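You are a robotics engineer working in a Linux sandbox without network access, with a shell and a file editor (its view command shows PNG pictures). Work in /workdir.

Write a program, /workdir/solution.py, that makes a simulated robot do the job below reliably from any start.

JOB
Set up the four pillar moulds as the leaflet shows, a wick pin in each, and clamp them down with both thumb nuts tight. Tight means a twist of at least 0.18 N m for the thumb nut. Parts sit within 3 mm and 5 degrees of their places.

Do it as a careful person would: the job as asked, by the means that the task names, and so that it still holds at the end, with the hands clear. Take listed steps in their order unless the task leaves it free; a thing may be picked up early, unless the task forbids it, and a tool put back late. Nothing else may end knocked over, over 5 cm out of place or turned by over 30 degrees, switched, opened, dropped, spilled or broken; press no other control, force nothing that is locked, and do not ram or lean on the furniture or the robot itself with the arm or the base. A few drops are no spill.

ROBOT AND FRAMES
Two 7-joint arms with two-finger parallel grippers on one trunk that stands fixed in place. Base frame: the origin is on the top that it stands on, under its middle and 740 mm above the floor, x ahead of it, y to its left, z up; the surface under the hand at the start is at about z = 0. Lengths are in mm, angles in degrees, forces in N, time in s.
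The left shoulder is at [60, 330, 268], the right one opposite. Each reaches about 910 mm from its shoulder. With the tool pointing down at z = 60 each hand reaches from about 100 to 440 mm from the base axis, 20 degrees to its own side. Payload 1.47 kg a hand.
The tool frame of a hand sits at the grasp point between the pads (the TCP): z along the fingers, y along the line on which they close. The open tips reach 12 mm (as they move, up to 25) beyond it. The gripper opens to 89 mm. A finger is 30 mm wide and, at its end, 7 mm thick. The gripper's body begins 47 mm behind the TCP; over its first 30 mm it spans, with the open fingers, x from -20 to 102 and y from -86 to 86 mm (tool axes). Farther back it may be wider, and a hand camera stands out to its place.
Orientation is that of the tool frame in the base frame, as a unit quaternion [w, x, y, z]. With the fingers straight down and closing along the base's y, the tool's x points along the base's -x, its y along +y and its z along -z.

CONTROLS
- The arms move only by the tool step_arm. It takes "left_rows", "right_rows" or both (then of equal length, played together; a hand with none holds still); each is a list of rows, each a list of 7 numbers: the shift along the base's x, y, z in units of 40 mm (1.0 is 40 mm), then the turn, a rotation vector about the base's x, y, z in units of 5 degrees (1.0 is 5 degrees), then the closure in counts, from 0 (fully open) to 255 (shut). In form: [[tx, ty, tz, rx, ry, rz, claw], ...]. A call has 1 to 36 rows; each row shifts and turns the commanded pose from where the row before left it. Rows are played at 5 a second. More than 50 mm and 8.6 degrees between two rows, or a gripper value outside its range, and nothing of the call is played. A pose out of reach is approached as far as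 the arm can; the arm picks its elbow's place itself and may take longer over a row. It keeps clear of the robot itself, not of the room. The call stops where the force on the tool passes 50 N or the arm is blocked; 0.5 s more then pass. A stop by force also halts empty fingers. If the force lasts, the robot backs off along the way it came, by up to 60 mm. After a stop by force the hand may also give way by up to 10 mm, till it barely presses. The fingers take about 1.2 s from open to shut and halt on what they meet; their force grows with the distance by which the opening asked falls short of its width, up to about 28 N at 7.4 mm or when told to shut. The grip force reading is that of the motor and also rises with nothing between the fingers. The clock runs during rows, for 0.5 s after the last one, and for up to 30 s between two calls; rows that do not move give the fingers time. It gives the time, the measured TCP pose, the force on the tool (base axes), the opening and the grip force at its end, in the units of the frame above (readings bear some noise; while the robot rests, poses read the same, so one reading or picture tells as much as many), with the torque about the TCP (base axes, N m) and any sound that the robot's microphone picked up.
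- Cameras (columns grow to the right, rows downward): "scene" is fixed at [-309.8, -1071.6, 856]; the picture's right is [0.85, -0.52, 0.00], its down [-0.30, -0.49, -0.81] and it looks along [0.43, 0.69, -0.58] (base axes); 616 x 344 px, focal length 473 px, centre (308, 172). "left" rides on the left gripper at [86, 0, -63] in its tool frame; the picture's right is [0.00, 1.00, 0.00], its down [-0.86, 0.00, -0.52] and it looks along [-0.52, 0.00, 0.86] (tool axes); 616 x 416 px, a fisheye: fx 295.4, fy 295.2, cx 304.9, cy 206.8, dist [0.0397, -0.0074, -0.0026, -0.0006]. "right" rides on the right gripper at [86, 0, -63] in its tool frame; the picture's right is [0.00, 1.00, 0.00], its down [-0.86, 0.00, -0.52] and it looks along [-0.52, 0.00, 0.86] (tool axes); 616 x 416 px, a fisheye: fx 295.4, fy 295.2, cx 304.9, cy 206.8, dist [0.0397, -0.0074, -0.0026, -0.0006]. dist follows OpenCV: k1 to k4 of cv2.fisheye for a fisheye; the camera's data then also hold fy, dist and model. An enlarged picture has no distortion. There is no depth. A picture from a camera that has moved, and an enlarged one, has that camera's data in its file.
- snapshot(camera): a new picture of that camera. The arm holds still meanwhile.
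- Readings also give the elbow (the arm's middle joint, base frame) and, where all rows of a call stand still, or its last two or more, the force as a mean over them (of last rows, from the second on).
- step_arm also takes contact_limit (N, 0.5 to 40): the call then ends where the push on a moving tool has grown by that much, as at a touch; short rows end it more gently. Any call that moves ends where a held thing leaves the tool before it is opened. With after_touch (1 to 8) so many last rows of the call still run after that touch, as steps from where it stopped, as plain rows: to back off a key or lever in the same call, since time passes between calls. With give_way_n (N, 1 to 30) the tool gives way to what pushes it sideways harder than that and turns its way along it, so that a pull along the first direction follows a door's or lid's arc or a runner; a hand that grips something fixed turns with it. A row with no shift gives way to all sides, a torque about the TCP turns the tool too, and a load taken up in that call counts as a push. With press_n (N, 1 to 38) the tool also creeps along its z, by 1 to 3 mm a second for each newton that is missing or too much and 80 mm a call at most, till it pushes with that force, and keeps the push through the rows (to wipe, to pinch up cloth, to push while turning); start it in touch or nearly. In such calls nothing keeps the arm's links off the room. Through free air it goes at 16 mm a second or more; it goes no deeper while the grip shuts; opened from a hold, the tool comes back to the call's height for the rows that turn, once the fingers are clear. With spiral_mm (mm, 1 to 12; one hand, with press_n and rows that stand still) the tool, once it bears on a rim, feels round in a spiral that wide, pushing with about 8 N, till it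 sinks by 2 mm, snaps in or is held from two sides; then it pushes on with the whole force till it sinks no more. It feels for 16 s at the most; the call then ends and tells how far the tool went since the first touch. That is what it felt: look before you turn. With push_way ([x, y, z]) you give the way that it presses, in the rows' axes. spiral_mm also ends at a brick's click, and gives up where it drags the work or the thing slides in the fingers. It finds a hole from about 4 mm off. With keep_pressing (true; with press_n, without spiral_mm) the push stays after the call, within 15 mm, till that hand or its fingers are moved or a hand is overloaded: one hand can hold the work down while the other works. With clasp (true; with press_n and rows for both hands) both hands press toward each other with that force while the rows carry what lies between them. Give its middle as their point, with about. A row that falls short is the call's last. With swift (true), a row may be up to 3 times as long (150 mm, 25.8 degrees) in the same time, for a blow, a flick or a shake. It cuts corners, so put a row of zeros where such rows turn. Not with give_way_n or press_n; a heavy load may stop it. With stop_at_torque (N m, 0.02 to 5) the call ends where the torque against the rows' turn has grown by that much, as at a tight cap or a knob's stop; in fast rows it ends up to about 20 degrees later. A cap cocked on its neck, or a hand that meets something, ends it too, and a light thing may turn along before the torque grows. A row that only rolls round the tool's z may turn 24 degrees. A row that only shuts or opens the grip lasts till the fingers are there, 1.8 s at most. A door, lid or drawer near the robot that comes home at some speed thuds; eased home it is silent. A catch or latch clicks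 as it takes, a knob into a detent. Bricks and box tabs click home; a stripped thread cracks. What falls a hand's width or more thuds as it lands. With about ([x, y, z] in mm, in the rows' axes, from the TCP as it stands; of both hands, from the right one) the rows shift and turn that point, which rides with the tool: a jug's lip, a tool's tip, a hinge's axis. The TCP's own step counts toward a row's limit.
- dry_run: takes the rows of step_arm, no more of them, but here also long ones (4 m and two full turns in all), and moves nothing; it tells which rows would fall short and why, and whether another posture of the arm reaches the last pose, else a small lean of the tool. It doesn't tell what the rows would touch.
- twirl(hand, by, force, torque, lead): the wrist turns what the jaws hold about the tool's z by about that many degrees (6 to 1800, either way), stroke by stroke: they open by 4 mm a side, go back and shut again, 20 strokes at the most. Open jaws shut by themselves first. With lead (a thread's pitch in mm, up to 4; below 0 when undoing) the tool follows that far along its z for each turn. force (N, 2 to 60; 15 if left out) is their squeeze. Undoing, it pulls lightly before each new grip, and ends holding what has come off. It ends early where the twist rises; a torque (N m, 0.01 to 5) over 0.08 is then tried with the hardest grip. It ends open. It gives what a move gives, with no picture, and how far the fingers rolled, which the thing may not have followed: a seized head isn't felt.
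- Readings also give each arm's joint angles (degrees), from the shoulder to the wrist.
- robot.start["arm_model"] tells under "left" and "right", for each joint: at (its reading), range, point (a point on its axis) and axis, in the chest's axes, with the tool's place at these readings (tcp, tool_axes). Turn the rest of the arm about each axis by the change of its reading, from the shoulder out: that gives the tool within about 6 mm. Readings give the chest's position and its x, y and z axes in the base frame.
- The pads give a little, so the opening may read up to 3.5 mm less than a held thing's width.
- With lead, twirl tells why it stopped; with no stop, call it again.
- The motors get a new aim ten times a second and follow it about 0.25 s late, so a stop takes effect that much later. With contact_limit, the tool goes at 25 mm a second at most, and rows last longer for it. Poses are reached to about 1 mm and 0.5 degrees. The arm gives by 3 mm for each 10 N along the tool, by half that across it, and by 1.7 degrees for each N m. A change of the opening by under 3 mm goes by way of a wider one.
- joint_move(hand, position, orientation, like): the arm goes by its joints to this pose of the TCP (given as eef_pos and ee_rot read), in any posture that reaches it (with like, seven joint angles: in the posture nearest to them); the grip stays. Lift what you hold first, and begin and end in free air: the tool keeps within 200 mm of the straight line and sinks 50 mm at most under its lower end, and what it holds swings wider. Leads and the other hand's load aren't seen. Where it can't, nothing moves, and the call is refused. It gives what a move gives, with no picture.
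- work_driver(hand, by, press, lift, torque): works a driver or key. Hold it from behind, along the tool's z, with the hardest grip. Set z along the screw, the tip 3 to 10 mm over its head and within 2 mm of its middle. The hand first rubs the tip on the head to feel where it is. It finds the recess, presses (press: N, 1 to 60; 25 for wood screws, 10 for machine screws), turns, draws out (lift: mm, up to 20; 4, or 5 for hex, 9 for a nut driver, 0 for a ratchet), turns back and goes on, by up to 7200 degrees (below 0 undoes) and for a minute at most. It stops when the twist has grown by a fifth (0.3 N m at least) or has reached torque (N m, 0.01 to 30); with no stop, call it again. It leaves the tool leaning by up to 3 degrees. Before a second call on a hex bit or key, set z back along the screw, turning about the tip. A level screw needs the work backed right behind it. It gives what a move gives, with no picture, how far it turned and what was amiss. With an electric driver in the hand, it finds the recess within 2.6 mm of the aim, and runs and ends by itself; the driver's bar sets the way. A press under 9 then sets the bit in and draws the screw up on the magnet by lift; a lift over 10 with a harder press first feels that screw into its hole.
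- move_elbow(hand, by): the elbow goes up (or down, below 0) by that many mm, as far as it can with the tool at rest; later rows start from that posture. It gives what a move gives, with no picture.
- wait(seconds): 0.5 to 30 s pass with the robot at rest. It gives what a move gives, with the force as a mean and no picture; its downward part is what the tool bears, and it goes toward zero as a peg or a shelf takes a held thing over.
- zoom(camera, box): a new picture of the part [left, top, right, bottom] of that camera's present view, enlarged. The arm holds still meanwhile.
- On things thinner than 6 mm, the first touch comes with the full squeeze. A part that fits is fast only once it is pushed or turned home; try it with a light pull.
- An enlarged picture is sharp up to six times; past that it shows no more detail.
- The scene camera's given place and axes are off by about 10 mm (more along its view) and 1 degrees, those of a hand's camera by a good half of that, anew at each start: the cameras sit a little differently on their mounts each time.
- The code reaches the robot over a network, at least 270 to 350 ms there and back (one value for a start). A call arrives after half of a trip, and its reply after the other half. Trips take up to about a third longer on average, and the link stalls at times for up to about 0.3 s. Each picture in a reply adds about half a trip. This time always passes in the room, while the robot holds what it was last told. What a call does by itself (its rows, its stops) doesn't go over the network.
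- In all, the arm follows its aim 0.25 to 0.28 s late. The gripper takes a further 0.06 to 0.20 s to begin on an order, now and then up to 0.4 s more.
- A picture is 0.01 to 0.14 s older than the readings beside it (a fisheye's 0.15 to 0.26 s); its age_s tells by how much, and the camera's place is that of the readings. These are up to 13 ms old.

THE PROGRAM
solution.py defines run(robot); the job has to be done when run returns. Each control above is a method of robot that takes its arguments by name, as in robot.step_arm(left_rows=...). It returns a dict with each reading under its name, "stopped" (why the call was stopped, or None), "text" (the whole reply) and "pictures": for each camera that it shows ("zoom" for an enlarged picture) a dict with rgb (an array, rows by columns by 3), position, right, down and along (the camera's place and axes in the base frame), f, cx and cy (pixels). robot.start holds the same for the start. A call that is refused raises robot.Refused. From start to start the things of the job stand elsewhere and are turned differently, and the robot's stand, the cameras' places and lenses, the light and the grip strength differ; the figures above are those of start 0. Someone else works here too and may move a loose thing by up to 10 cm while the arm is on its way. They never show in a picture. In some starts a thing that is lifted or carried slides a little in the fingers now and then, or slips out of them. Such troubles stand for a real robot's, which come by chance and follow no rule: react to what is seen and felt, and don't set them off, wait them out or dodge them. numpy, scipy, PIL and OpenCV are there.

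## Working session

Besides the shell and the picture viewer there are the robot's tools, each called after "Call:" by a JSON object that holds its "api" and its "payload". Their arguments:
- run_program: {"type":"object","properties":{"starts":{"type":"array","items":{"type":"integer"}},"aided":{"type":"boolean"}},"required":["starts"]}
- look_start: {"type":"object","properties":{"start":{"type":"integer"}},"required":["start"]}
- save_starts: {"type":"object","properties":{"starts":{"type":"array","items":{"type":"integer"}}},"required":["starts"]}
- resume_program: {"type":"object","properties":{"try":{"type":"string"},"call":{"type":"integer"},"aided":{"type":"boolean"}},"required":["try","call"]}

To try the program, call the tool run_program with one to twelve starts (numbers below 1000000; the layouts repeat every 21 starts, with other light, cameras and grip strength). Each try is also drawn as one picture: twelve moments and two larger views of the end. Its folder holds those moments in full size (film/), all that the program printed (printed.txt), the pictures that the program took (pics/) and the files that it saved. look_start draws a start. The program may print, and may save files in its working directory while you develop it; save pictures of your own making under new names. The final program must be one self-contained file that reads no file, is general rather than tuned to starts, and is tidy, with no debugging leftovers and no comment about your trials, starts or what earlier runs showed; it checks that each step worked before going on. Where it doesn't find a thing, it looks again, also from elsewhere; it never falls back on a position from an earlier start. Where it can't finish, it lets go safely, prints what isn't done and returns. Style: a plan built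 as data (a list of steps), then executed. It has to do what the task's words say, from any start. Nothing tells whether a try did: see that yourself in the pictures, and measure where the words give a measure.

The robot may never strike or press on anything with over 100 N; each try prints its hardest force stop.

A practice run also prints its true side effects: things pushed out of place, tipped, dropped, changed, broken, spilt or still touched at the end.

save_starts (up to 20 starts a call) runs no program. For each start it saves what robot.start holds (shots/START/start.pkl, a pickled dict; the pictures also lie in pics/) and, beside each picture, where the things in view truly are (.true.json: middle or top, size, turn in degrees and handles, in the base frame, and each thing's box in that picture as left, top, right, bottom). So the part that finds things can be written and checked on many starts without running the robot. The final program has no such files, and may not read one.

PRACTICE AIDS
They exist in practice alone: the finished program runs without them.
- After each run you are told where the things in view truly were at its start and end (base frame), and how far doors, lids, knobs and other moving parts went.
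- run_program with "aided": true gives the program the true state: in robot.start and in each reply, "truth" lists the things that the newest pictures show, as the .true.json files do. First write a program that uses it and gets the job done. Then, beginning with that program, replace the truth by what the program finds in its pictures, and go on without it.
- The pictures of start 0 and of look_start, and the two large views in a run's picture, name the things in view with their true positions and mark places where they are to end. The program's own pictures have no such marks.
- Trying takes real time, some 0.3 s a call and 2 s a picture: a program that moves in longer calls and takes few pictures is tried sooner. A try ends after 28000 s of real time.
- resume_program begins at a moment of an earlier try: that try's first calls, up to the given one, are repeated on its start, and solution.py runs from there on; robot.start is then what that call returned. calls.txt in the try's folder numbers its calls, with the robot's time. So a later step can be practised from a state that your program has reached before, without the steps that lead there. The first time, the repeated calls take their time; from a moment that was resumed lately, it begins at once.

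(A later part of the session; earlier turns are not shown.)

```bash
cd /workdir; cat src/g_scene.py
```

```text
# ------------------------------------------------------ room, routes and grasps

TILTS = (0, -10, 10, -20, 20, -30, 30, -40, 40, -50, 50)
STEEPEST = 59.0      # the tilt up to which the hand can set a part down
TIPPING_ROLL = 53.0  # the bar tips off its side at 41 degrees
QUARTER_COST = 100.0 # the cost of a grasp that leaves its part a quarter turn off upright
PLAYS = (7, 3)       # the gap between each open finger and a part, as a rule and in a tight spot
CARRY_Z = 50.0       # a load is carried this high over bare table
INNER_REACH = 230.0  # nearer to its base, an arm cannot point straight down
OUTER_REACH = 630.0  # nor can it much farther out


class Scene:
    """Where everything is."""

    def __init__(self):
        self.parts = []
        self.leaflet = None
        self.clutter = Clutter()

    def carve(self, views):
        """Learn from these views what room is free."""
        self.clutter.carve(views, self.parts, self.leaflet)

    def without(self, parts):
        scene = copy(self)
        scene.parts = [part for part in self.parts if part not in parts]
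        return scene

    def of_kind(self, kind):
        return [part for part in self.parts if part.kind == kind]

    @property
    def plate(self):
        return self.of_kind("plate")[0]

    def floor(self, points):
        """The level of the table or the plate under points."""
        return self.plate.height * (self.plate.blocks()[0].beside(points) < 4)

    def blocks(self, without=()):
        return [block for part in self.parts if part not in without for block in part.blocks()]

    def blocks_near(self, part, at):
        """The blocks of the robot and of all the other parts but those in the stack at a point."""
        return [block for block in self.blocks([part]) if not block.is_under(at)] + ROBOT_BLOCKS

    def relief(self, load):
        """How high things stand on each cell of the clutter's map."""
        cells = self.clutter.map
        leaflet = -clear_of_leaflet(self.leaflet, cells) / np.tan(np.radians(LEAFLET_LEAN))
        tops = [block.top * (block.beside(cells) < 2) for block in self.blocks([load]) + ROBOT_BLOCKS]
        return np.max([self.clutter.solid.sum(axis=0) * self.clutter.LEVEL, np.minimum(leaflet, 300), *tops], axis=0)

    def room(self, points, blocks):
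        """The least distance from these points to anything that they could meet, the table left out."""
        low, high = points.min(axis=0), points.max(axis=0)
        middle, span = (low + high) / 2, np.linalg.norm((high - low)[:2]) / 2
        gaps = [block.distance(points).min() for block in [*blocks, *ROBOT_BLOCKS]
                if block.top > low[2] - 1 and block.beside(middle) < span + 30]
        if self.parts:
            back, along, up = self.leaflet.inverse().apply(points).T
            sine, cosine = np.sin(np.radians(LEAFLET_LEAN)), np.cos(np.radians(LEAFLET_LEAN))
            gaps += [outside(up * sine - back * cosine, np.abs(along) - LEAFLET_HALF, up - LEAFLET_LENGTH * cosine).min() - 3,
                     self.leaflet.at[0] + LEAFLET_DEPTH - high[0], self.clutter.distance(points).min()]
        return float(min([30, *gaps]))


def arm_room(side, points):
    """How far these points of a hand stay outside the margins that the arms keep from their columns."""
    return min((np.hypot(*(points - at)[:, :2].T) - np.where((name != side) & (points[:, 2] > 150), 125, 80)).min()
               for name, at in SHOULDER.items())


def way_out(tool, points):
    """The least level shift along the pads after which these points can go up past the mast's bracket, or None."""
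    low, along = points[points[:, 2] < BRACKET.top], unit(np.cross(UP, tool.axes[:, 1]))
    shifts = (along * distance for distance in sorted(range(-60, 61, 5), key=abs))
    return next((shift for shift in shifts if np.all(BRACKET.beside(low + shift) > 5)), None)


def tool_yaw(pose):
    return heading(pose.axes[:, 1]) - 90


def spin(side, pose):
    """The tool's yaw against its arm's direction; the wrist cannot turn through 0."""
    return (tool_yaw(pose) - heading(pose.at - SHOULDER[side])) % 360


def turned_along(side, start, goal, points, shares):
    """Tool poses at these points, turned by these shares from the start's orientation to the goal's."""
    spins = [spin(side, pose) for pose in (start, goal)]
    leans = [turn_z(-tool_yaw(pose)) @ pose.axes for pose in (start, goal)]
    lean = turn_between(*leans)
    return [Pose(at, turn_z(heading(at - SHOULDER[side]) + np.interp(share, [0, 1], spins)) @ turn(share * lean) @ leans[0])
            for at, share in zip(points, shares)]


def eased_shares(side, start, goal, length, stride):
    """Shares of a way that keep to a stride and to a gentle turn, with half steps at both ends."""
    leans = [turn_z(-tool_yaw(pose)) @ pose.axes for pose in (start, goal)]
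    twist = np.diff([spin(side, pose) + heading(pose.at - SHOULDER[side]) for pose in (start, goal)])[0]
    count = int(max(length / stride, np.hypot(twist, np.linalg.norm(turn_between(*leans))) / 7)) + 3
    return np.interp(np.arange(count + 1), [0, 1, count - 1, count], [0, 0.5 / (count - 1), 1 - 0.5 / (count - 1), 1])


def arc(side, start, goal, height, pull):
    """Poses that go up, swing about the arm's base, drawn in by `pull`, and come down."""
    ends = np.array([(apart(pose.at, SHOULDER[side]), heading(pose.at - SHOULDER[side]), max(pose.at[2], height))
                     for pose in (start, goal)])
    ends[0, 0] += 20 * (ends[0, 0] < 150 and start.at[2] < height - 60)      # rise away from the arm's own column
    outward, around, rise = ends[1] - ends[0]
    length = np.linalg.norm([abs(outward) + 3.2 * abs(pull), np.radians(around) * ends[:, 0].max(), rise])
    shares = eased_shares(side, start, goal, length, 36)
    points = [SHOULDER[side] * [1, 1, 0] + turn_z(direction) @ [radius - pull * np.sin(np.pi * share), 0, z]
              for share, (radius, direction, z) in zip(shares, ends[0] + np.outer(shares, ends[1] - ends[0]))]
    return turned_along(side, start, goal, points, shares) + [goal]


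def carrying_costs(scene, side, relief, points, load):
    """For each cell, the harm that a load would do if it fell there; `points` are it and the hand, from the TCP."""
    cells, size = scene.clutter.map, CELL * Clutter.STRIDE
    radii, heights = np.hypot(*points[:, :2].T), points[:, 2] - points[:, 2].min()
    fall = np.full(relief.shape, CARRY_Z)
    for level in (40, 80, 110, 135, 200):
        gaps = ndimage.distance_transform_edt(relief < level, size)
        for radius in np.arange(0, radii.max(), 12):
            fall = np.maximum(fall, (gaps < radius + 24) * (level + 30 - heights[radii >= radius].min()))
    nearness = np.clip(1 - (ndimage.distance_transform_edt(relief == 0, size) - load.radius) / 50, 0, 1)
    on_plate = scene.plate.blocks()[0].beside(cells) < load.radius + 10
    own, other = (np.linalg.norm((cells - SHOULDER[name])[..., :2], axis=2) for name in (side, OTHER[side]))
    out_of_reach = np.max([0 * own, INNER_REACH - 8 - own, INNER_REACH + 40 - other, own - 700, -60 - cells[..., 0]], axis=0)
    return fall / CARRY_Z * (1 + 3 * nearness ** 2 + 2 * on_plate) + out_of_reach / 2


def low_way(scene, side, start, goal, body, load):
    """Poses that carry a load low, slowly and over bare table as far as can be."""
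    relief = scene.relief(load)
    cells, costs = scene.clutter.map[::2, ::2], carrying_costs(scene, side, relief, body @ start.axes.T, load)[::2, ::2]
    ends = [np.unravel_index(np.argmin(np.linalg.norm(cells - pose.at, axis=2)), costs.shape) for pose in (start, goal)]
    path = np.vstack([start.at, cells[cheapest_path(costs, *ends)][1:-1], goal.at]) * [1, 1, 0]
    path[1:-1] = ndimage.gaussian_filter1d(path, 2, axis=0, mode="nearest")[1:-1]
    covered = np.concatenate([[0], np.cumsum(np.linalg.norm(np.diff(path, axis=0), axis=1))])
    shares = eased_shares(side, start, goal, covered[-1], 20)
    along = shares * covered[-1]
    poses = turned_along(side, start, goal, np.column_stack([np.interp(along, covered, row) for row in path.T]), shares)
    ceiling = np.maximum(ndimage.maximum_filter(relief, 7) + 22, CARRY_Z)
    least = np.array([(scene.clutter.under(ceiling, points) - points[:, 2]).max() for points in (pose.apply(body) for pose in poses)])
    least[[0, -1]] = np.maximum(least[[0, -1]], [start.at[2], goal.at[2]])
    heights = (ndimage.maximum_filter1d(least, 3) - 1.2 * np.abs(along[:, None] - along)).max(axis=1)
    return [pose.shifted(UP * z) for pose, z in zip(poses, heights)] + [goal]


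def routes(scene, side, start, goal, body, load):
    """Ways from one pose to another on which the hand and its load (`body`) touch nothing, the best first."""
    blocks = scene.blocks([load])
    lowest = STUD_TOP + 12 - min(pose.apply(body)[:, 2].min() - pose.at[2] for pose in (start, goal))
    at_ends = min(12, *(scene.room(pose.apply(body), blocks) - 1 for pose in (start, goal)))
    arcs = ((0, 0), (0, 70), (0, 130), (0, -70), (290, 0), (290, 70), (360, 0), (290, 150), (360, 100), (360, -100), (420, 60))
    for poses in chain([low_way(scene, side, start, goal, body, load)] if load else [],
                       (arc(side, start, goal, max(height, lowest), pull) for height, pull in arcs)):
        if all(posture(side, pose) for pose in poses[::2]) \
                and all(arm_room(side, pose.apply(body)) > -8 for pose in poses) \
                and all(scene.room(pose.apply(body), blocks) >= at_ends for pose in poses):
            yield poses


def open_width(part, play):
    return min(FULL_OPENING, round(part.width + 2 * play))


def grip_pose(part, frame, tips, tilt):
    """The tool with its pads about a frame's z and their lowest corner at the height `tips` in it."""
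    tool = tool_pose(UP * tips, 0, tilt)
    along, (sine, cosine) = tool.axes[:, 2], np.abs(tool.axes[2, ::2])
    ahead = min(part.height / 3, 12) * sine
    if sine and part.kind != "bar":              # a low part is held near that corner
        ahead = max(ahead, 15 * cosine - part.height / 6 * cosine / sine)
    return frame @ tool.shifted(UP * 15 * sine - along * (tip_reach(part.width) + 0.4) + ahead * unit(along * [1, 1, 0]))


def grips(scene, part, tilt, play):
    """Tool poses of about this tilt in which the fingers would hold a part as it now lies."""
    pose = part.pose
    if part.kind == "bar":
        tips = GRIP_Z["bar"] - part.height / 2 if part.upright else 2.0      # to be tipped, it must stand out
        return [grip_pose(part, Pose(part.middle, turn_z(pose.yaw + flip)), tips, tilt) for flip in (0, 180)]
    if part.upright or pose.lean > 160:
        at, tips = (pose.at, GRIP_Z[part.kind]) if part.upright else (part.flipped(pose).at, 2.0)
        return [grip_pose(part, Pose(at, turn_z(yaw)), tips, tilt) for yaw in range(0, 360, 10)]
    ends = [pose, part.flipped(pose)] if part.kind == "tube" else [pose]
    heights = {"pin": (14, 26, 38, 50, 62), "tube": (50, 30)}.get(part.kind, [GRIP_Z[part.kind]])
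    pads = np.concatenate([hull for gap in (0, play) for hull in finger_hulls(open_width(part, gap))[:2]])
    poses = []
    for end, facing, roll, tips in product(ends, (1, -1), (0, 20, -20), heights):
        axis, slant = end.axes[:, 2], end.lean - tilt           # the tool's angle to that axis
        if not 0 < slant < (100 if part.kind == "tube" else 125):
            continue
        across = turn(axis * roll) @ unit(np.cross(UP, axis)) * facing
        raised = np.cross(axis, across) * facing                # across the axis too, and away from the table
        tool = grip_pose(part, Pose(end.at, np.column_stack([np.cross(across, axis), across, axis])), tips, -facing * slant)
        corners = tool.apply(pads)
        depth = -((corners - end.at) @ raised).min()
        least = max((scene.floor(corners) + 1.3 - corners[:, 2]).max(), 0) / raised[2]
        for lift in (least, depth - 6) if depth - least > 10 and play < PLAYS[0] else (least,):
            if depth - lift > (2.5 if part.kind == "pin" else 5.9) and part.distance(end, tool.apply(BODY_POINTS) + raised * lift) > 4:
                poses.append(tool.shifted(raised * lift))
    return poses


def landings(part, hold):
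    """Orientations of the tool in which a part, held like this, can be stood on the table, the best first.

    Each comes with the quarter turns by which the part is then still off upright.  A bar held on
    its side is leant past its tipping point, so that it settles on its broad face.
    """
    axis = hold.axes[:, 2]
    if part.kind == "bar" and abs(axis[1]) > 0.7:
        level = turn_y(np.degrees(np.arctan(hold.axes[2, 0] / hold.axes[0, 0]))) @ POINTING_DOWN
        return [(0, turn([roll, 0, 0]) @ level) for roll in (-TIPPING_ROLL, TIPPING_ROLL)]
    slant = np.degrees(np.arctan2(axis[0], -axis[2]))
    tilts = slant - np.copysign([0, 90, 180], slant)
    return [(quarters, turn_y(tilt) @ POINTING_DOWN) for quarters, tilt in enumerate(tilts) if abs(tilt) < STEEPEST]


def setting_down(part, hold, seat):
    """Tool poses that bring a part, held like this, to a seat; it may be turned there as far as it is alike all round."""
    yaws = (0, 180) if part.kind == "bar" else range(0, 360, 10)
    return [Pose(seat.at, turn_z(yaw) @ seat.axes) @ hold.inverse() for yaw in yaws]


def rated(scene, part, side, tools, play, at, upward=True):
    """Those of the tool poses that have reach and room, also `upward`, with their costs; the part is at `at` meanwhile."""
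    blocks = scene.blocks_near(part, at) + [replace(BRACKET, bottom=0)] * upward
    hands = [hand_points(open_width(part, gap), 5) for gap in (0, play)]
    options = []
    for tool in tools:
        if not 8 < spin(side, tool) < 352:
            continue
        shut, spread = (tool.apply(points) for points in hands)
        margin = min(arm_room(side, spread + UP * rise) for rise in (0, 110))
        room = min(scene.room(points, blocks) for points in (shut, spread)) if margin > -6 and shut[:, 2].min() > 1 else 0
        postures = [posture(side, tool.shifted(UP * rise)) for rise in (0, 160)] if room >= 0.4 * play else [None]
        if all(postures):
            strain = max(found.strain for found in postures)
            crowding = max(20 - room, 0) ** 2 / 8 + max(12 - margin, 0) + 0.3 * max(250 - apart(tool.at, SHOULDER[OTHER[side]]), 0)
            hidden = hidden_by(blocks, tool.apply(CAMERA_ON_TOOL.at) + UP * 20, np.array([at + UP * 10]))[0]
            options.append((tool, crowding + 12 * hidden + 0.06 * strain + 0.4 * max(strain - 90, 0)))
    return options


@dataclass
class Grasp:
    part: Part
    side: str
    pick: Pose           # the tool where it takes the part
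    drop: Pose           # and where it lets go, if that is settled
    aside: np.ndarray    # how far from the pick it has to come down
    play: int
    cost: float

    def is_like(self, other):
        return self.side == other.side and apart(self.pick.at, other.pick.at) < 20 \
            and np.linalg.norm(turn_between(self.pick.axes, other.pick.axes)) < 25


def grasps(scene, part, seat, tilts, busy):
    """Ways to take a part and, if a seat is given, to bring it there; the best first.  `busy` is the side now at work."""
    found = []
    for play, tilt in product(PLAYS, tilts):
        least = 0.8 * abs(tilt) + 6 * (PLAYS[0] - play)
        if found and min(grasp.cost for grasp in found) < least - 3:
            continue
        tools = grips(scene, part, tilt, play)
        for side in SIDES:
            picks = rated(scene, part, side, tools, play, part.middle, upward=False)
            drops = [(None, 0)]
            if picks and seat:
                hold = picks[0][0].inverse() @ Pose(part.pose.at, turn_z(part.pose.yaw if part.kind == "bar" else 0))
                drops = rated(scene, part, side, setting_down(part, hold, seat), 5, seat.at)
            for pick, pick_cost in picks if drops else ():
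                aside = way_out(pick, np.vstack([pick.apply(hand_points(open_width(part, play), 5)), part.outline(part.pose)]))
                if aside is None or aside.any() and not rated(scene, part, side, [pick.shifted(aside)], play, part.middle):
                    continue
                costs = [cost + (0.015 * abs(spin(side, drop) - spin(side, pick)) if drop else 0) for drop, cost in drops]
                total = least + pick_cost + min(costs) + 0.8 * max(180 - pick.lean - abs(tilt), 0) + 3 * (side != busy)
                total += 0.3 * np.linalg.norm(aside)
                if not part.upright:
                    quarters, axes = landings(part, part.hold_in(pick))[0]
                    total += QUARTER_COST * quarters + 0.3 * (180 - Pose(pick.at, axes).lean)
                found.append(Grasp(part, side, pick, drops[np.argmin(costs)][0], aside, play, total))
    distinct = []
    for grasp in sorted(found, key=lambda grasp: grasp.cost):
        if not any(grasp.is_like(other) for other in distinct):
            distinct.append(grasp)
    return distinct


def free_spots(scene, part, side, taker):
    """Places on the table where one arm has room to put a part down and the `taker` gets at it, the best first."""
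    spots = MAP[::8, ::8].reshape(-1, 3)
    x, y, _ = spots.T
    reach = {name: np.linalg.norm((spots - at)[:, :2], axis=1) for name, at in SHOULDER.items()}
    awkward = np.max([0 * x, 150 - x, np.abs(y) - 450, INNER_REACH + 5 - reach[side], INNER_REACH + 50 - reach[OTHER[side]],
                      reach[side] - OUTER_REACH, reach[taker] - OUTER_REACH], axis=0)
    room = np.min([*(block.beside(spots) for block in scene.blocks([part]) + ROBOT_BLOCKS), scene.clutter.distance(spots),
                   clear_of_leaflet(scene.leaflet, spots), scene.leaflet.at[0] + 60 - x], axis=0)
    merit = np.minimum(room, 110) - 0.06 * np.linalg.norm(spots - scene.plate.pose.at, axis=1) - awkward - 70 * (awkward > 0)
    chosen = []
    for index in np.argsort(-merit):
        if room[index] > part.radius + 18 and awkward[index] < 110 and all(apart(spots[index], spot) > 35 for spot in chosen):
            chosen.append(spots[index])
    return chosen[:30]
```

```bash
cd /workdir; cat src/h_hands.py src/i_survey.py
```

```text
# --------------------------------------------------- carrying and setting down

MIRROR = {"left": 1, "right": -1}
SAFE_Z = 118.0       # finger tips at this height pass over every loose part
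PIN_SWING = 2.3      # from the camera, a pin's disc that has swung farther looks just like one that has slid


class Unclear(Trouble):
    """A picture does not tell how a part sits in the fingers."""


class Astray(Trouble):
    """A part is not where it was thought to be."""

    def __init__(self, part, how="is not where it was"):
        super().__init__(f"the {part} {how}")
        self.part = part


def rest_pose(side):
    return tool_pose([200, 700 * MIRROR[side], 380], -110 * MIRROR[side])


class Hands:
    """Both arms, one at work and the other out of the way, and what the working one holds."""

    def __init__(self, robot, scene):
        self.link, self.scene = Link(robot), scene
        self.arms = {side: Arm(self.link, side) for side in SIDES}
        self.arm = None
        self.load = self.hold = None       # the part in the hand, and its pose in the tool frame
        self.failed = []                   # the grasps that were tried in vain

    @property
    def side(self):
        return self.arm and self.arm.side

    def unfold(self):
        """Bring both arms from wherever they are to their rest poses."""
        for arm in self.arms.values():
            arm.move(Pose([*arm.pose.at[:2], max(arm.pose.at[2], 360)], arm.pose.axes))
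        waiting = [side for side in SIDES[::-1] if not self.arms[side].jump(rest_pose(side))]
        if not all(self.arms[side].jump(rest_pose(side)) for side in waiting):
            raise Trouble("the arms found no way to their rest poses")

    def park(self):
        """Take the working arm out of the way, and leave it in an easy posture."""
        arm = self.arm
        if arm and (not self.try_travel(rest_pose(arm.side)) or arm.is_wound_up(15)):
            self.rise(380)
            if not arm.jump(rest_pose(arm.side)) and apart(arm.pose.at, rest_pose(arm.side).at) > 20:
                raise Trouble(f"the {arm.side} arm found no way aside")
        self.arm = None

    def use(self, side):
        if self.arm is not self.arms[side] or self.arm.is_wound_up(55):
            log("park", self.arm and (self.arm.side, self.arm.reading("joint angles")), quiet=self.arm is not self.arms[side])
            self.park()
        self.arm = self.arms[side]

    def step_out(self):
        """Draw the hand and its load out from under the mast's bracket, if they are there."""
        pose = self.arm.pose
        aside = way_out(pose, pose.apply(self.body()))
        if aside is not None and aside.any():
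            self.arm.move(pose.shifted(2 * UP), pose.shifted(2 * UP + aside), stride=8)

    def lift(self, by):
        """Lift the load a little, and tell whether it came; one that is caught on something is set back."""
        start = self.arm.pose
        self.arm.move(start.shifted(UP * by), stride=by / 2)
        caught = self.arm.reading("ft_force")[2] < (-6 if self.load.kind == "bar" else -4)
        log("lift", self.arm.pose.at - start.at, self.arm.reading("ft_force"), quiet=not caught)
        if caught:
            self.arm.move(start, stride=3)
        return not caught

    def rise(self, height):
        """Go straight up."""
        self.step_out()
        pose = self.arm.pose
        if pose.at[2] < height:
            self.arm.play(self.arm.rows_along([pose.shifted(UP * min(20, height - pose.at[2]))], 10))
            outward = (pose.at - SHOULDER[self.side]) * [1, 1, 0]
            at = pose.at + unit(outward) * 20 * (np.linalg.norm(outward) < 150)
            self.arm.play(self.arm.rows_along([Pose([*at[:2], height], pose.axes)]))

    def withdraw(self):
        """Lift the hand clear; fingers that hold no known load are first opened a little."""
        if self.arm:
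            if self.load is None and self.arm.claw > 250:
                self.arm.set_fingers(min(self.arm.opening + 14, FULL_OPENING))
            self.rise(250 if self.load else 200)

    def body(self):
        """Points all over the hand and its load, in the tool frame."""
        points = hand_points(round(max(self.arm.opening, FULL_OPENING - CLAW_STEP * self.arm.claw)), 10)
        return np.vstack([points, self.hold.apply(surface(self.load.hulls(), 8))]) if self.load else points

    def route(self, goal, onward=()):
        """A clear way to a pose from which the arm can go on through the `onward` poses, or None."""
        arm = self.arm
        for poses in islice(routes(self.scene, arm.side, arm.pose, goal, self.body(), self.load), 4):
            if arm.reaches([*poses[::1 + len(poses) // (28 - len(onward))], *poses[-2:], *onward]):
                return poses
        return None

    def try_travel(self, goal, onward=()):
        poses = self.route(goal, onward)
        if poses:
            self.arm.move(*poses)
            self.arm.lift_elbow()
        return bool(poses)

    def travel(self, goal):
        if not self.try_travel(goal):
            raise Trouble(f"the {self.arm.side} arm found no route")

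    def look_at(self, points, yaws, height=75.0):
        """An enlarged picture of these points from above, with the first of the tool yaws that will do; or None."""
        side = self.arm.side
        self.arm.aim_fingers(FULL_OPENING)
        middle = np.array([*(points.min(axis=0) + points.max(axis=0))[:2] / 2, max(points[:, 2].max() + height, 175)])
        middle += unit((middle - SHOULDER[side]) * [1, 1, 0]) * max(INNER_REACH - apart(middle, SHOULDER[side]), 0)
        for yaw in yaws:
            goal = tool_pose(middle + turn_z(yaw) @ [15, 0, 0], yaw)
            if 8 < spin(side, goal) < 352 and self.scene.room(goal.apply(self.body()), self.scene.blocks()) > 10 \
                    and self.try_travel(goal):
                return self.arm.zoom(points)
        return None

    def sight(self, part, pick, least):
        """Find a part under the hand anew; gives the view and the pose for the grip, moved along with the part."""
        view = self.arm.snapshot()
        freedoms, spans = (ways(pick, "y"), [2]) if part.kind == "bar" else (FLAT, [5, 5])
        found = fit(part.shape, part.pose, [view], freedoms, spans, self.scene.blocks_near(part, part.pose.at))
        log("see", part, found.pose.at - part.pose.at, found.quality, view=view, items=[(part.shape, found.pose)])
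        if found.share < 0.15:       # it is hidden from here
            return view, pick
        if found.quality < least:
            raise Astray(part)
        if found.quality > 0.5:
            pick, part.pose = pick.shifted(found.pose.at - part.pose.at), found.pose
        return view, pick

    def approach(self, options):
        """Go over the part by the first of the grasps that the arm can carry through, and give that one."""
        options = sorted(options, key=lambda grasp: grasp.cost + 15 * sum(map(grasp.is_like, self.failed)))
        first = options[0].side
        for grasp in [*[option for option in options if option.side == first][:5], *options[:12]]:
            self.use(grasp.side)
            self.arm.aim_fingers(open_width(grasp.part, grasp.play))
            lowest = grasp.pick.apply(self.body())[:, 2].min()
            onward = [grasp.pick.shifted(grasp.aside), grasp.pick][not grasp.aside.any():]
            if grasp.drop:
                onward += [*arc(grasp.side, grasp.pick, grasp.drop, 230, 0)[::6], grasp.drop.shifted(UP * 90), grasp.drop]
            if self.try_travel(grasp.pick.shifted(grasp.aside + UP * (max(SAFE_Z, grasp.part.top + 10) - lowest)), onward):
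                log("==", grasp.part, grasp.side, grasp.cost, np.linalg.norm(grasp.aside), tool_yaw(grasp.pick), 180 - grasp.pick.lean, self.link.readings["time"], self.arm.reading("joint angles").round())
                return grasp
        return None

    def take(self, grasp, review, least):
        """Take a part from the pose over it, if it shows there with the `least` quality; `review` is given that view."""
        part, arm = grasp.part, self.arm
        self.failed.append(grasp)
        view, pick = self.sight(part, grasp.pick, least)
        review(view, part)
        over = grasp.aside + UP * (part.top + 8 - pick.apply(self.body())[:, 2].min())
        if arm.pose.at[2] > (pick.at + over)[2] + 30:
            arm.move(pick.shifted(over))
            _, pick = self.sight(part, pick, 0.6 * least)
        arm.settle(pick.shifted(over), 0.7)
        if grasp.aside.any() and arm.feel(pick.shifted(grasp.aside + UP), 6) or arm.feel(pick, 6):
            log("bump", arm.pose.at - pick.at, arm.reading("ft_force"))
            if arm.pose.at[2] > pick.at[2] + 2.5 or apart(arm.pose.at, pick.at) > 4:
                raise Astray(part)
            arm.move(arm.pose.shifted(0.5 * UP))
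        arm.settle(Pose([*pick.at[:2], arm.pose.at[2]], pick.axes), 1.1)
        arm.set_fingers(0)
        log("grip", arm.opening, arm.reading("finger_force"), arm.pose.at - pick.at, arm.reading("ft_force"))
        if abs(arm.opening + 1.2 - part.width) > 3.2:
            raise Astray(part)
        self.load, self.hold = part, part.hold_in(arm.pose)
        self.step_out()
        if not self.lift(12):
            self.let_go()
            raise Astray(part, "is caught on something")
        self.failed.pop()

    @property
    def load_pose(self):
        return self.arm.pose @ self.hold

    def holds_on(self):
        return self.arm.opening > self.load.width - 4

    def measure_load(self):
        """Find how the part sits in the fingers now, as it may have slid.  Of the bar, too little shows for that."""
        part, points = self.load, self.load.outline(self.load_pose)
        if not self.holds_on():
            raise Astray(part)
        if part.kind == "bar":
            return
        view = self.arm.zoom(np.vstack([points, points - UP * 14]))
        view.open_pixels = view.frame_mask()
        tool, shape = view.tool, HELD_PIN_SHAPE if part.kind == "pin" else part.shape
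        pads, across = tool.apply(UP * 12), tool.axes[:, 1]
        names = {"pin": "zy", "nut": "zyY"}.get(part.kind, "zyYx")     # what the picture can tell apart

        def attempt(names, slide, rock, span):
            pose = Pose(pads - UP * slide, turn(across * rock)) @ (tool @ self.hold).shifted(-pads)
            freedoms = dict(z=SHIFT_Z, y=ways(tool, "y")[0], x=ways(tool, "x")[0], Y=turning(across, pads, pose))
            spans = dict(z=span, y=0.2 * span * (part.kind == "pin"), x=0.6 * span, Y=span)
            return fit(shape, pose, [view], [freedoms[name] for name in names], [spans[name] for name in names], guesses=3)

        if part.kind == "pin":
            found = attempt("yY", 0, 0, 5)
            hold = tool.inverse() @ found.pose
            log("swing", hold.at - self.hold.at, found.quality, view=view, items=[(shape, found.pose)])
            if found.quality > 0.6 and -7 < hold.at[0] - self.hold.at[0] < PIN_SWING:
                self.hold = hold
                return
        slides = [slide for slide in (0, 7, 14, 21, 28) if slide <= part.height * 0.8 + 4]
        fits = [attempt(names, 0, 0, 0)]
        if fits[0].quality < 0.85:
            fits += [attempt(names, slide, 0, 5) for slide in slides]
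        if max(found.quality for found in fits) < (0.5 if part.kind == "pin" else 0.85):
            fits += [attempt("zyY" if part.kind == "pin" else names, slide, rock, 5)
                     for slide in slides[:2] for rock in (0, 8, -8)]
        found = max(fits, key=lambda found: found.quality - 0.06 * min(np.linalg.norm(found.pose.at - fits[0].pose.at), 1.4))
        log("hold", (tool.inverse() @ found.pose).at - self.hold.at, turn_between(self.hold.axes, (tool.inverse() @ found.pose).axes), fits[0].quality, found.quality, view=view, items=[(shape, found.pose)])
        if found.quality >= 0.5:
            self.hold = tool.inverse() @ found.pose
        if found.quality < 0.5 or part.kind == "pin":
            raise Unclear(f"the {part} does not sit well in the fingers")

    def look_past_load(self, points):
        """An enlarged picture of these points, with the load blanked from it."""
        view = self.arm.zoom(points)
        view.blank(view.open_pixels, self.load.hulls(), self.load_pose)
        return view

    def tool_for(self, seat, like):
        """The tool pose near `like` that brings the load upright onto a seat."""
        held = like @ self.hold
        axes = turn(unit(np.cross(held.axes[:, 2], UP)) * held.lean) @ held.axes
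        if self.load.kind == "bar":
            axes = turn_z(held.yaw + wrap(2 * (seat.yaw - held.yaw)) / 2)
        return Pose(seat.at, axes) @ self.hold.inverse()

    def let_go(self):
        """Open the fingers and draw them off the load, first sideways if it leans on one of them."""
        part, arm = self.load, self.arm
        part.pose, self.load = self.load_pose, None
        rolled = abs(arm.pose.axes[2, 1]) > 0.3
        start = arm.pose.shifted(-arm.pose.axes[:, 2] * [22, 22, 8] * rolled)
        arm.set_fingers(open_width(part, 2 if rolled else 5))
        clear = start.shifted(UP * (part.top + 6 - start.apply(self.body())[:, 2].min()))
        arm.play(arm.rows_along([start, clear][not rolled:], 3 if rolled else 12) + [[0, 0, 0.6, 0, 0, 0, arm.claw]])

    def resting(self, spot, axes):
        """The pose in which a tool of this orientation brings its load down on a spot of the table."""
        load = Pose(0 * UP, axes) @ self.hold
        fingers = hand_points(open_width(self.load, 3), 5) @ axes[2]
        low = min(self.load.outline(load)[:, 2].min(), fingers.min() - 1.2)
        return Pose([*(spot - load.apply(UP * self.load.height / 2))[:2], -low], axes)

    def put_aside(self, taker=None):
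        """Set the load down on a free spot of the table; if not upright, then so that it can be righted from there."""
        part, scene, side = self.load, self.scene, self.side
        body, blocks = self.hold.apply(surface(part.hulls(), 8)), scene.blocks([part])

        def drops(spot, quarters, axes):
            tools = [self.resting(spot, turn_z(yaw) @ axes) for yaw in range(0, 360, 10)]
            tools = [tool for tool in tools if tool.apply(body)[:, 2].min() < 9 and scene.room(tool.apply(body) + UP, blocks) > 15]
            for tool, _ in sorted(rated(scene, part, side, tools, 3, spot), key=lambda option: option[1])[::4]:
                part.pose = (tool @ self.hold).shifted(-UP * tool.apply(body)[:, 2].min())
                if not quarters or any(grasp.cost < QUARTER_COST * quarters - 25 for grasp in grasps(scene, part, None, (40, 50), side)):
                    yield spot, tool

        for quarters, axes in landings(part, self.hold):
            options = (islice(drops(spot, quarters, axes), 2) for spot in free_spots(scene, part, side, taker or side))
            for spot, drop in islice(chain.from_iterable(options), 8):
                if self.try_travel(drop.shifted(UP * 65), [drop]):
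                    return self.lower_onto(spot, drop)
        raise Trouble(f"there is no place to put the {part} down")

    def lower_onto(self, spot, drop):
        part, arm = self.load, self.arm
        try:
            self.measure_load()
        except Unclear:
            pass                                  # it is let down by touch all the same
        options = [turn_z(tool_yaw(drop)) @ axes for _, axes in landings(part, self.hold)]
        options = [axes for axes in options if np.linalg.norm(turn_between(axes, drop.axes)) < 12] or [drop.axes]
        down = self.resting(spot, options[0])
        arm.move(down.shifted(UP * 30), stride=25)
        arm.settle(down.shifted(UP * 30), 0.8)
        standing = part.outline(down @ self.hold)[:, 2].min() < 0.5 or part.kind == "bar"
        arm.feel(down.shifted(-UP * (down.apply(hand_points(round(part.width), 5))[:, 2].min() + 1) * standing), 4, 2.5)
        log("down", arm.pose.at - down.at, part.outline(self.load_pose)[:, 2].min(), arm.reading("ft_force"))
        if not self.holds_on():
            raise Astray(part)
        self.let_go()
        part.pose = part.pose.shifted(-UP * part.outline(part.pose)[:, 2].min())
        if part.kind == "bar":
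            part.pose = Pose(part.middle * [1, 1, 0], turn_z(part.pose.yaw))


# ---------------------------------------------------------------- the survey

STATIONS = [(330, 520, 200), (130, 560, 130), (450, 430, 60), (590, 400, 180), (330, 250, 180), (170, 100, 170),
            (350, 0, 90), (430, 130, 20)]        # x, y and tool yaw of the left camera; the right one's are mirrored
STATION_Z, STATION_TILT = 410.0, 20.0


def station_pose(side, station, twist):
    x, y, yaw = station
    tool = tool_pose(np.zeros(3), (yaw + twist) * MIRROR[side], STATION_TILT)
    return tool.shifted([x, y * MIRROR[side], STATION_Z] - tool.apply(CAMERA_ON_TOOL.at))


def station_views(hands, twist=0, near=None, count=2 * len(STATIONS)):
    """Pictures from over the table: from all stations, or from those nearest to a point."""
    poses = [(side, station_pose(side, station, twist)) for side in SIDES[::-1] for station in STATIONS]
    if near is not None:
        reach = sorted(apart(pose.at, near) for _, pose in poses)[count - 1]
        poses = [(side, pose) for side, pose in poses if apart(pose.at, near) <= reach]
    views = []
    for side, pose in sorted(poses, key=lambda item: hands.arms[item[0]] is not hands.arm):
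        hands.use(side)
        hands.arm.aim_fingers(FULL_OPENING)
        if hands.try_travel(pose):
            views.append(hands.arm.snapshot())
            log("station", side, view=views[-1])
    return views


def close_views(hands, side):
    """Enlarged pictures of one coloured part from all round, to calibrate a camera on."""
    hands.use(side)
    rings = [part for part in hands.scene.parts if part.kind in RINGS]
    views = []
    for ring in sorted(rings, key=lambda ring: apart(ring.pose.at, (270, 30 * MIRROR[side])))[:3]:
        direction = heading(ring.pose.at - SHOULDER[side])
        points = ring.pose.apply(np.concatenate(ring.hulls()) * 1.3)
        for angle in (30, 130, 230, 330):
            view = hands.look_at(points, [direction + angle], 160)
            if view and fit(ring.shape, ring.pose, [view], FLAT, [5, 5]).quality > 0.5:
                views.append(view)
                log("close", side, view=view, items=[(ring.shape, ring.pose)])
        if len(views) >= 3:
            break
    return views


def survey(hands):
    """Calibrate the cameras and find the kit, the leaflet and whatever else takes up room."""
    scene, mounts = hands.scene, [arm.mount for arm in hands.arms.values()]
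    hands.unfold()
    views = station_views(hands)
    rings = rough_rings(views)
    learn_mounts(mounts, views, rings, ((16, 0.3), (6, 0.5), (3, 0.7)))
    groups = [[Part(kind, colour) for kind in RINGS for colour in COLOURS], [Part("plate")],
              [Part("tube", colour) for colour in COLOURS], [Part("bar")], [Part("pin") for _ in range(4)],
              [Part("nut") for _ in range(2)]]
    parts, scene.leaflet = [], find_leaflet(views)
    for twist in (35, -35, None):
        for index, group in enumerate(groups):
            groups[index] = locate(group, views, parts, clear_of_leaflet(scene.leaflet, MAP) > 10)
            parts += [part for part in group if part not in groups[index]]
        missing = [str(part) for group in groups for part in group]
        if not missing:
            break
        if twist is None:
            raise Stuck(f"not found: {', '.join(missing)}")
        views += station_views(hands, twist)
    scene.parts = parts
    log("leaflet", scene.leaflet.at, scene.leaflet.yaw)
    scene.carve(views)
    for side in sorted(SIDES, key=lambda side: side != hands.arm.side):
        views += close_views(hands, side)
    learn_mounts(mounts, views, [part for part in parts if part.kind in RINGS], ((5, 0.6), (1.5, 0.7)))
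    log("mounts", *[mount.error for mount in mounts])
```

```bash
cd /workdir; cat src/j_job.py
```

```text
# ----------------------------------------------------------------- the steps

SUPPORT = {"pin": "foot", "tube": "foot", "cap": "tube"}
TIGHT = 0.28         # N m, well over the 0.18 that count as tight
SEATED = 2.2         # a part that is no higher than this over its seat is home


def sits_on(pose, seat, slack=1.0):
    """Whether a part at this pose is down on a seat, which may have been pushed along a little."""
    return max(apart(pose.at, seat.at) / 6, abs(pose.at[2] - seat.at[2]) / 2.2, pose.lean / 3.5) < slack


class Job:
    """The state of the work, and the actions that the plan's steps name."""

    def __init__(self, robot):
        self.scene = Scene()
        self.hands = Hands(robot, self.scene)
        self.filled = {}         # the part in each place, by its kind and that place
        self.lost = []           # parts that have to be found again
        self.vouched = []        # parts that were studied closely during this step

    def seat(self, kind, place):
        along = 0 if kind == "bar" else place if kind == "nut" else RECESS_AT[place]
        return self.scene.plate.pose @ Pose([along, 0, SEAT_Z[kind]])

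    def loose(self):
        return [part for part in self.scene.parts if part not in self.filled.values() and part is not self.hands.load]

    def exposed(self):
        """The parts that no other covers."""
        stacks = {place: part for (_, place), part in self.filled.items()}
        return self.loose() + list(stacks.values())

    def vacate(self, part):
        self.filled = {key: other for key, other in self.filled.items() if other is not part}

    def move_plate(self, pose):
        change = pose @ self.scene.plate.pose.inverse()
        for part in [self.scene.plate, *self.filled.values()]:
            part.pose = change @ part.pose

    def move_stud(self, along, at):
        """Take the plate to lie with one stud at this place, and the other as near to its own as can be."""
        direction = unit((at - self.scene.plate.pose.apply([-along, 0, 0])) * [1, 1, 0]) * np.sign(along)
        self.move_plate(Pose(at * [1, 1, 0] - along * direction, turn_z(heading(direction))))

    def presence(self, part, views, span=3):
        """How well a part shows where it is thought to be; 1 if these views do not show that place."""
        freedoms = [*FLAT, TURN_Z] if part.kind in ("plate", "bar") or not part.upright else FLAT
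        found = fit(part.shape, part.pose, nearest_views(views, part.pose, 3), freedoms, [span, span, 1][:len(freedoms)],
                    self.scene.blocks([part]) + ROBOT_BLOCKS)
        return found.quality if found.share > 0.5 else 1.0

    def review(self, view, target):
        """Make sure that the parts round one that is about to be taken have not been moved."""
        for part in self.loose():
            if part is not target and part not in self.vouched and apart(part.pose.at, target.pose.at) < 180:
                quality = self.presence(part, [view])
                log("review", part, quality, quiet=quality > 0.5, view=view if quality < 0.5 else None, items=[(part.shape, part.pose)])
                if quality < 0.25:
                    raise Astray(part)

    # -- finding again

    def study(self, part, distant=()):
        """Look closely at a part from several sides to see just how it lies; tells whether it is there at all."""
        hands, side = self.hands, side_for(part.middle)
        points, along = part.outline(part.pose), np.concatenate(part.hulls())[:, 0]
        if part.kind == "bar":
            looks = [(points[along * end > 90], part.pose.yaw + flank * np.array([90, 60, 120, 30, 150]))
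                     for end, flank in ((-1, 1), (1, 1), (1, -1), (-1, -1))]
        else:
            looks = [(points, heading(part.middle - SHOULDER[side]) + angle + np.array([0, 25, -25]))
                     for angle in np.array([60, 180, 300]) + (0, 40, -40)[self.vouched.count(part) % 3]]
        close, wide = [], []
        for points, yaws in looks:
            hands.use(side)
            view = hands.look_at(np.vstack([points + 12, points - 12]), yaws, 140)
            if view:
                close.append(view)
                wide.append(hands.arm.snapshot())
        views = close if len(close) > 1 else close + nearest_views(distant, part.pose)
        found = lie_of(part, views, self.scene.blocks_near(part, part.middle))
        for view in close:
            log("study", part, found.pose.at, found.pose.yaw, found.pose.lean, found.quality, found.share, view=view, items=[(part.shape, found.pose)])
        lying = part.kind in ("pin", "tube") and found.pose.lean > 20        # other straight edges may pass for that
        if found.quality < SURE + 0.12 * lying or found.share < (0.2 if part.kind == "bar" else 0.5) \
                or part.kind in RINGS and not has_its_colour(part, found.pose, views):
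            return False
        part.pose = found.pose
        self.vouched.append(part)
        self.scene.carve(wide)
        self.scene.clutter.forget([Block(part.middle, 30, 0)] if part.kind == "bar" else part.blocks())
        return True

    def search(self, part, views, free, tried):
        """Study the places where a part may be, but for those `tried` before; tells whether it was found."""
        was, known = part.pose, [other for other in self.scene.parts if other not in self.lost]
        stayed = part in self.filled.values() or self.presence(part, views) > 0.35
        for poses in (lambda: [was] * stayed, lambda: likely_poses(part, views, known, free)[:4]):
            for part.pose in poses():
                if all(name != str(part) or np.linalg.norm(at - part.middle) > 10 for name, at in tried):
                    if self.study(part, views) and not any(other.coincides(part) for other in known):
                        if np.linalg.norm(part.middle - part.middle_at(was)) > 4 or part.pose.lean > 6:
                            self.vacate(part)
                        return True
                    tried.append((str(part), part.middle))
        part.pose = was
        return False

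    def follow_plate(self, views):
        """Find the plate anew, in case it has been pushed along with all that stands on it."""
        plate = self.scene.plate
        poses = [plate.pose] + [pose for pose, *_ in guesses(plate, views, True) if abs(wrap(pose.yaw - plate.pose.yaw)) < 90]
        fits = [fit(PLATE_OUTLINE, pose, nearest_views(views, plate.pose), ways(pose, *"xyZ"), spans, guesses=3)
                for pose in poses for spans in ([4, 4, 1], [24, 16, 6])]
        found = max(fits, key=lambda found: found.quality - 0.002 * apart(found.pose.at, plate.pose.at))
        shift = np.linalg.norm(plate.outline(found.pose) - plate.outline(plate.pose), axis=1).max()
        log("plate", found.pose.at, found.pose.yaw, fits[0].quality, found.quality, found.points, shift)
        if found.quality > SURE and found.points > 150 and shift > 4:
            self.move_plate(found.pose)

    def look_again(self):
        """Find the parts that have gone astray, and any other that is no longer in its place."""
        scene, views, tried = self.scene, [], []
        for twist, count in ((0, 4), (35, 16), (-35, 16)):
            views += station_views(self.hands, twist, self.lost[0].middle, count)
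            self.follow_plate(views)
            self.lost += [part for part in self.exposed() if part not in self.lost and self.presence(part, views) < 0.35]
            self.lost = [part for part in self.lost if part is not scene.plate]
            log("again", [str(part) for part in self.lost])
            free = (MAP[..., 0] > -100) & (clear_of_leaflet(scene.leaflet, MAP) > 14)
            if twist >= 0:
                free &= scene.clutter.distance(MAP) > 2
            for part in list(self.lost):
                if self.search(part, views, free, tried) or part in self.filled.values():
                    self.lost.remove(part)
            if not self.lost:
                return
        raise Stuck(f"the {self.lost[0]} is nowhere to be seen")

    def recover(self, trouble):
        """Get the hand free and the picture of the scene right after something went wrong."""
        hands = self.hands
        if isinstance(trouble, Astray) and trouble.part not in self.lost:
            self.lost.append(trouble.part)
        if hands.load and not hands.holds_on():
            at = hands.load_pose.at
            hands.load.pose = Pose([*at[:2], self.scene.floor(at)], turn_z(hands.load_pose.yaw))
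            self.lost = [hands.load] + [part for part in self.lost if part is not hands.load]
            hands.load = None
        hands.withdraw()
        if hands.load:
            hands.put_aside()
        if self.lost:
            self.look_again()
        else:
            hands.park()

    # -- fetching

    def take(self, grasp):
        self.hands.take(grasp, self.review, 0.2 if grasp.part in self.vouched else 0.5)

    def fetch(self, kind, colour, seat):
        """Take a loose part of this kind, by a grasp that also suits its seat; gives the tool pose there."""
        hands = self.hands
        parts = [part for part in self.loose() if part.kind == kind and part.colour in (None, colour)]
        for _ in range(8):
            strays = [part for part in self.loose() if self.is_on_plate(part)]
            if strays:
                self.shift(strays)
                continue
            if kind == "bar" and not self.study(parts[0]):
                raise Astray(parts[0])
            tilts = (0,) if kind == "nut" else [tilt for tilt in TILTS if abs(tilt) <= 20]
            options = [grasps(self.scene, part, seat, tilts, hands.side) for part in parts if part.upright]
            options = min(filter(None, options), key=lambda options: options[0].cost, default=None)
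            grasp = options and options[0].cost < 45 and hands.approach(options)
            if grasp:
                self.take(grasp)
                return grasp.drop
            self.shift(parts, side_for(seat.at))
        raise Trouble(f"no grasp brings the {parts[0]} to its place")

    def is_on_plate(self, part):
        plate = self.scene.plate
        return part is not plate and plate.blocks()[0].beside(part.outline(part.pose)).min() < 0

    def in_the_way(self, part):
        """The neighbours of a part that keep the fingers from it."""
        def has_grasp(gone):
            return bool(grasps(self.scene.without(gone), part, None, TILTS[::2], self.hands.side))

        near = [other for other in self.exposed() if other.kind != "plate" and other is not part
                and min(block.beside(part.middle) for block in other.blocks()) < 130]
        if not near or not has_grasp(near):
            return []
        for other in sorted(near, key=lambda other: (other in self.loose(), -apart(other.middle, part.middle))):
            if has_grasp([one for one in near if one is not other]):
                near.remove(other)
        return near

    def shift(self, parts, taker=None, make_room=True):
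        """Stand one of these parts on a free spot, where it is easier to take; or else one that is in their way."""
        hands = self.hands
        options = [grasps(self.scene, part, None, TILTS, hands.side) for part in parts]
        for choice in sorted(filter(None, options), key=lambda options: options[0].cost):
            grasp = hands.approach(choice)
            if grasp:
                self.take(grasp)
                self.vacate(grasp.part)
                hands.put_aside(taker)
                if not grasp.part.upright and not self.study(grasp.part):
                    raise Astray(grasp.part)
                return
        neighbours = make_room and self.in_the_way(parts[0])
        if not neighbours:
            raise Astray(parts[0], "is out of the fingers' reach")
        self.shift(neighbours, make_room=False)

    def study_studs(self):
        """Look closely at the tops of both studs, and take the plate's place from them."""
        hands = self.hands
        hands.use(side_for(self.scene.of_kind("bar")[0].middle))
        for along in (-STUD_AT, STUD_AT):
            top = self.scene.plate.pose @ Pose([along, 0, STUD_TOP])
            points = top.apply([[10, 10, 0], [-10, -10, 0], [10, -10, -24], [-10, 10, -24]])
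            view = hands.look_at(points, tool_yaw(hands.arm.pose) + np.array([0, 45, -45, 90, -90, 180]), 60)
            found = fit(STUD_SHAPE, top, [view] if view else [], FLAT, [6, 6], guesses=3)
            log("stud", found.pose.at - top.at, found.quality, view=view, items=[(STUD_SHAPE, found.pose)])
            if found.quality < 0.45:
                raise Astray(self.scene.plate)
            self.move_stud(along, found.pose.at)

    # -- setting in

    def find_seat(self, kind, place):
        """The seat's pose, as a picture from over it shows what the part goes into."""
        seat, plate = self.seat(kind, place), self.scene.plate
        if kind == "bar":
            return seat
        support = self.filled.get((SUPPORT.get(kind), place), plate)
        shape, pose = (STUD_SHAPE, seat.shifted(UP * (STUD_TOP - seat.at[2]))) if kind == "nut" else (support.shape, support.pose)
        view = self.hands.look_past_load(Pose([*seat.at[:2], ENTRY_Z[kind]]).apply(36 * np.vstack([np.eye(3), -np.eye(3)]) * [1, 1, 0.5]))
        blocks = [block for block in self.scene.blocks([self.hands.load, support]) if not block.is_under(seat.at)]
        found = fit(shape, pose, [view], FLAT, [6, 6], blocks, guesses=3)
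        log("seat", found.pose.at - pose.at, found.quality, found.points, view=view, items=[(shape, found.pose)])
        if found.quality < 0.45:
            raise Astray(support)
        if kind == "nut":
            self.move_stud(place, found.pose.at)
        elif support is plate:
            self.move_plate(plate.pose.shifted(found.pose.at - pose.at))
        else:
            support.pose = found.pose
            return Pose([*support.pose.at[:2], seat.at[2]], seat.axes)
        return self.seat(kind, place)

    def bring(self, kind, place, drop):
        """Carry the load over its seat and let it down till it touches; gives the seat."""
        hands, arm, seat = self.hands, self.hands.arm, self.seat(kind, place)
        stack = max([ENTRY_Z[kind]] + [block.top for block in self.scene.blocks([hands.load]) if block.is_under(seat.at)])

        def over(height):
            return hands.tool_for(seat, drop).shifted(UP * (height - seat.at[2]))

        high = over(max(stack + 30, 95))          # lower down, a stud may hide the load
        if apart(arm.pose.at, high.at) < 12:
            arm.move(Pose([*arm.pose.at[:2], high.at[2]], arm.pose.axes), high, stride=25)
        else:
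            hands.travel(high)
        hands.measure_load()
        if not rated(self.scene, hands.load, arm.side, [over(seat.at[2] + 1)], 3, seat.at):
            raise Trouble(f"the {hands.load} has slid too far in the fingers")
        arm.move(over(stack + 30))
        seat = self.find_seat(kind, place)
        ready = over(ENTRY_Z[kind] + 4)
        arm.move(over(stack + 27), over(ENTRY_Z[kind] + 20), stride=25)
        if not arm.feel(ready, 5):
            arm.settle(ready)
            log("ready", arm.pose.at - ready.at, turn_between(ready.axes, arm.pose.axes))
            arm.feel(over(seat.at[2] - (30 if kind == "pin" else 6)), 5, 2.5)
        log("touch", arm.pose.at - over(seat.at[2]).at, arm.reading("ft_force"))
        return seat

    def push_home(self, seat, search):
        """Tell whether the load is on its seat, after a light push and, if allowed, a search by touch."""
        hands, arm, kind = self.hands, self.hands.arm, self.hands.load.kind

        def gap():
            return hands.load_pose.at[2] - seat.at[2]

        for _ in range(3):
            if gap() > SEATED / 2 and arm.reading("ft_force")[2] < 5:
                arm.still(4, press_n=8, push_way=[0, 0, -1])
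                log("press", gap(), arm.reading("ft_force"))
        entered = gap() < ENTRY_Z[kind] - SEAT_Z[kind] - 1
        if gap() > SEATED and (search or entered):
            arm.still(2, press_n=10, spiral_mm=2 if entered else 3, push_way=[0, 0, -1])
            log("spiral", gap(), arm.reading("ft_force"), self.hands.link.readings["stopped"])
        if not hands.holds_on():
            raise Astray(hands.load)
        return -5 < gap() <= (10 if kind == "bar" else SEATED)

    def confirm(self, part, seat):
        """See that a part which was let go stands on its seat."""
        hands, points, views = self.hands, part.outline(seat), []
        blocks = self.scene.blocks_near(part, seat.at)
        for angle, slack in ((0, 0.7), (70, 0.9), (-140, 1)):
            if part.kind == "bar":
                view = hands.look_at(points, [seat.yaw + 90, seat.yaw - 90], 110 + angle / 3) and hands.arm.snapshot()
            else:
                view = hands.look_at(points, [tool_yaw(hands.arm.pose) + angle]) if angle else hands.arm.zoom(points)
            views += [view] if view else []
            found = fit(part.shape, part.pose, views, [*FLAT, SHIFT_Z, TURN_X, TURN_Y], [4, 4, 3, 0, 0], blocks, 4)
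            log("check", found.pose.at - seat.at, found.pose.lean, found.quality, view=view, items=[(part.shape, found.pose)])
            if found.quality > SURE and sits_on(found.pose, seat, slack):
                part.pose = fit(part.shape, seat, views, FLAT, [4, 4], blocks, 3).pose if part.kind != "bar" else seat
                return
        if found.quality < 0.7:
            raise Astray(part)
        part.pose = found.pose
        raise Trouble(f"the {part} is not on its seat")

    def insert(self, kind, place):
        """Fetch a part and put it on its seat, where the hand still holds it; gives the part and the seat."""
        drop = self.fetch(kind, place, self.seat(kind, place))
        part = self.hands.load
        for attempt in range(4):
            seat = self.bring(kind, place, drop)
            if self.push_home(seat, attempt > 0) or not self.hands.lift(8):
                return part, Pose(seat.at, turn_z(self.hands.load_pose.yaw))
        raise Trouble(f"the {part} would not go in")

    def adopt(self, kind, place, slack):
        """Tell whether a loose part turns out to sit in this place, and count it as set in if so."""
        for part in self.loose():
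            if part.kind == kind and part.colour in (None, place) and sits_on(part.pose, self.seat(kind, place), slack):
                self.filled[kind, place] = part
        return (kind, place) in self.filled

    def set_in(self, kind, place):
        """Put a part of this kind in its place."""
        if self.adopt(kind, place, 1):
            return
        if kind == "bar":
            self.study_studs()
        part, seat = self.insert(kind, place)
        self.hands.let_go()
        part.pose = seat
        self.confirm(part, seat)
        self.filled[kind, place] = part

    # -- the nuts

    def gauge(self, place):
        """Find the nut under the open fingers from two sides; gives how far it stands over the bar."""
        arm, nut = self.hands.arm, self.filled["nut", place]
        points = np.vstack([nut.outline(nut.pose) + 5 * way for way in (-1, 1)])
        arm.lift_elbow()
        views = [arm.zoom(points)]
        roll = arm.reading("joint angles")[6] * JOINT_SIGNS[arm.side][6]
        arm.play(arm.rows_along([arm.pose.nudged(TURN_Z * np.copysign(100, roll))]))
        views.append(arm.zoom(points))
        found = fit(nut.shape, nut.pose, views, [*FLAT, SHIFT_Z], [6, 6, 6], guesses=3)
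        for view in views:
            log("gauge", found.pose.at - nut.pose.at, found.pose.at[2], found.quality, view=view, items=[(nut.shape, found.pose)])
        if found.quality < 0.45:
            raise Astray(nut)
        self.move_stud(place, found.pose.at)
        nut.pose = found.pose
        return nut.pose.at[2] - CLAMPED_Z

    def go_to_nut(self, place):
        """Bring the open fingers over a nut on its stud, unless they are round it."""
        hands, nut = self.hands, self.filled["nut", place]
        if not hands.arm or apart(hands.arm.pose.at, nut.pose.at) > 8 or hands.arm.pose.at[2] > nut.top + 30:
            options = grasps(self.scene, nut, None, (0,), hands.side)
            if not options or not hands.approach(options):
                raise Trouble("the fingers cannot get at the nut")
            self.gauge(place)

    def turn_nut(self, place, degrees, **options):
        """Put the fingers round a nut and turn it; tells why that stopped, if it did, and how far it has yet to go."""
        arm, nut = self.hands.arm, self.filled["nut", place]
        grip = grip_pose(nut, Pose(nut.pose.at, turn_z(tool_yaw(arm.pose))), GRIP_Z["nut"], 0)
        arm.feel(grip, 6)
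        arm.settle(grip, 0.5)
        arm.lift_elbow()
        return arm.twirl(degrees, **options) or "", self.gauge(place)

    def screw_on(self, kind, place):
        """Put a nut on its stud and start it on the thread."""
        if self.adopt(kind, place, 3):
            return
        nut, seat = self.insert(kind, place)
        nut.pose, self.hands.load = seat, None
        self.filled[kind, place] = nut
        self.hands.arm.twirl(450)
        self.gauge(place)

    def run_down(self, kind, place):
        """Screw a nut down till it all but meets the bar; alone, it would lever the other end up."""
        self.go_to_nut(place)
        gap = self.filled[kind, place].pose.at[2] - CLAMPED_Z
        for _ in range(8):
            if gap < 1.1:
                return
            stopped, gap = self.turn_nut(place, min(900, 360 * (gap - 0.6) / PITCH))
            bound = "twist" in stopped or "too hard" in stopped
            if bound and gap > 3:
                _, gap = self.turn_nut(place, -400)
            elif bound:
                return
        raise Trouble("the nut does not run down its thread")

    def tighten(self, kind, place):
        self.go_to_nut(place)
        for attempt in range(4):
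            stopped, gap = self.turn_nut(place, 720, torque=TIGHT)
            slipped_at = re.search(r"about ([\d.]+) N m", stopped)
            if gap < 2 and ("torque asked for" in stopped or attempt > 1 and slipped_at and float(slipped_at[1]) > 0.21):
                return
        raise Trouble("the nut does not come tight")
```

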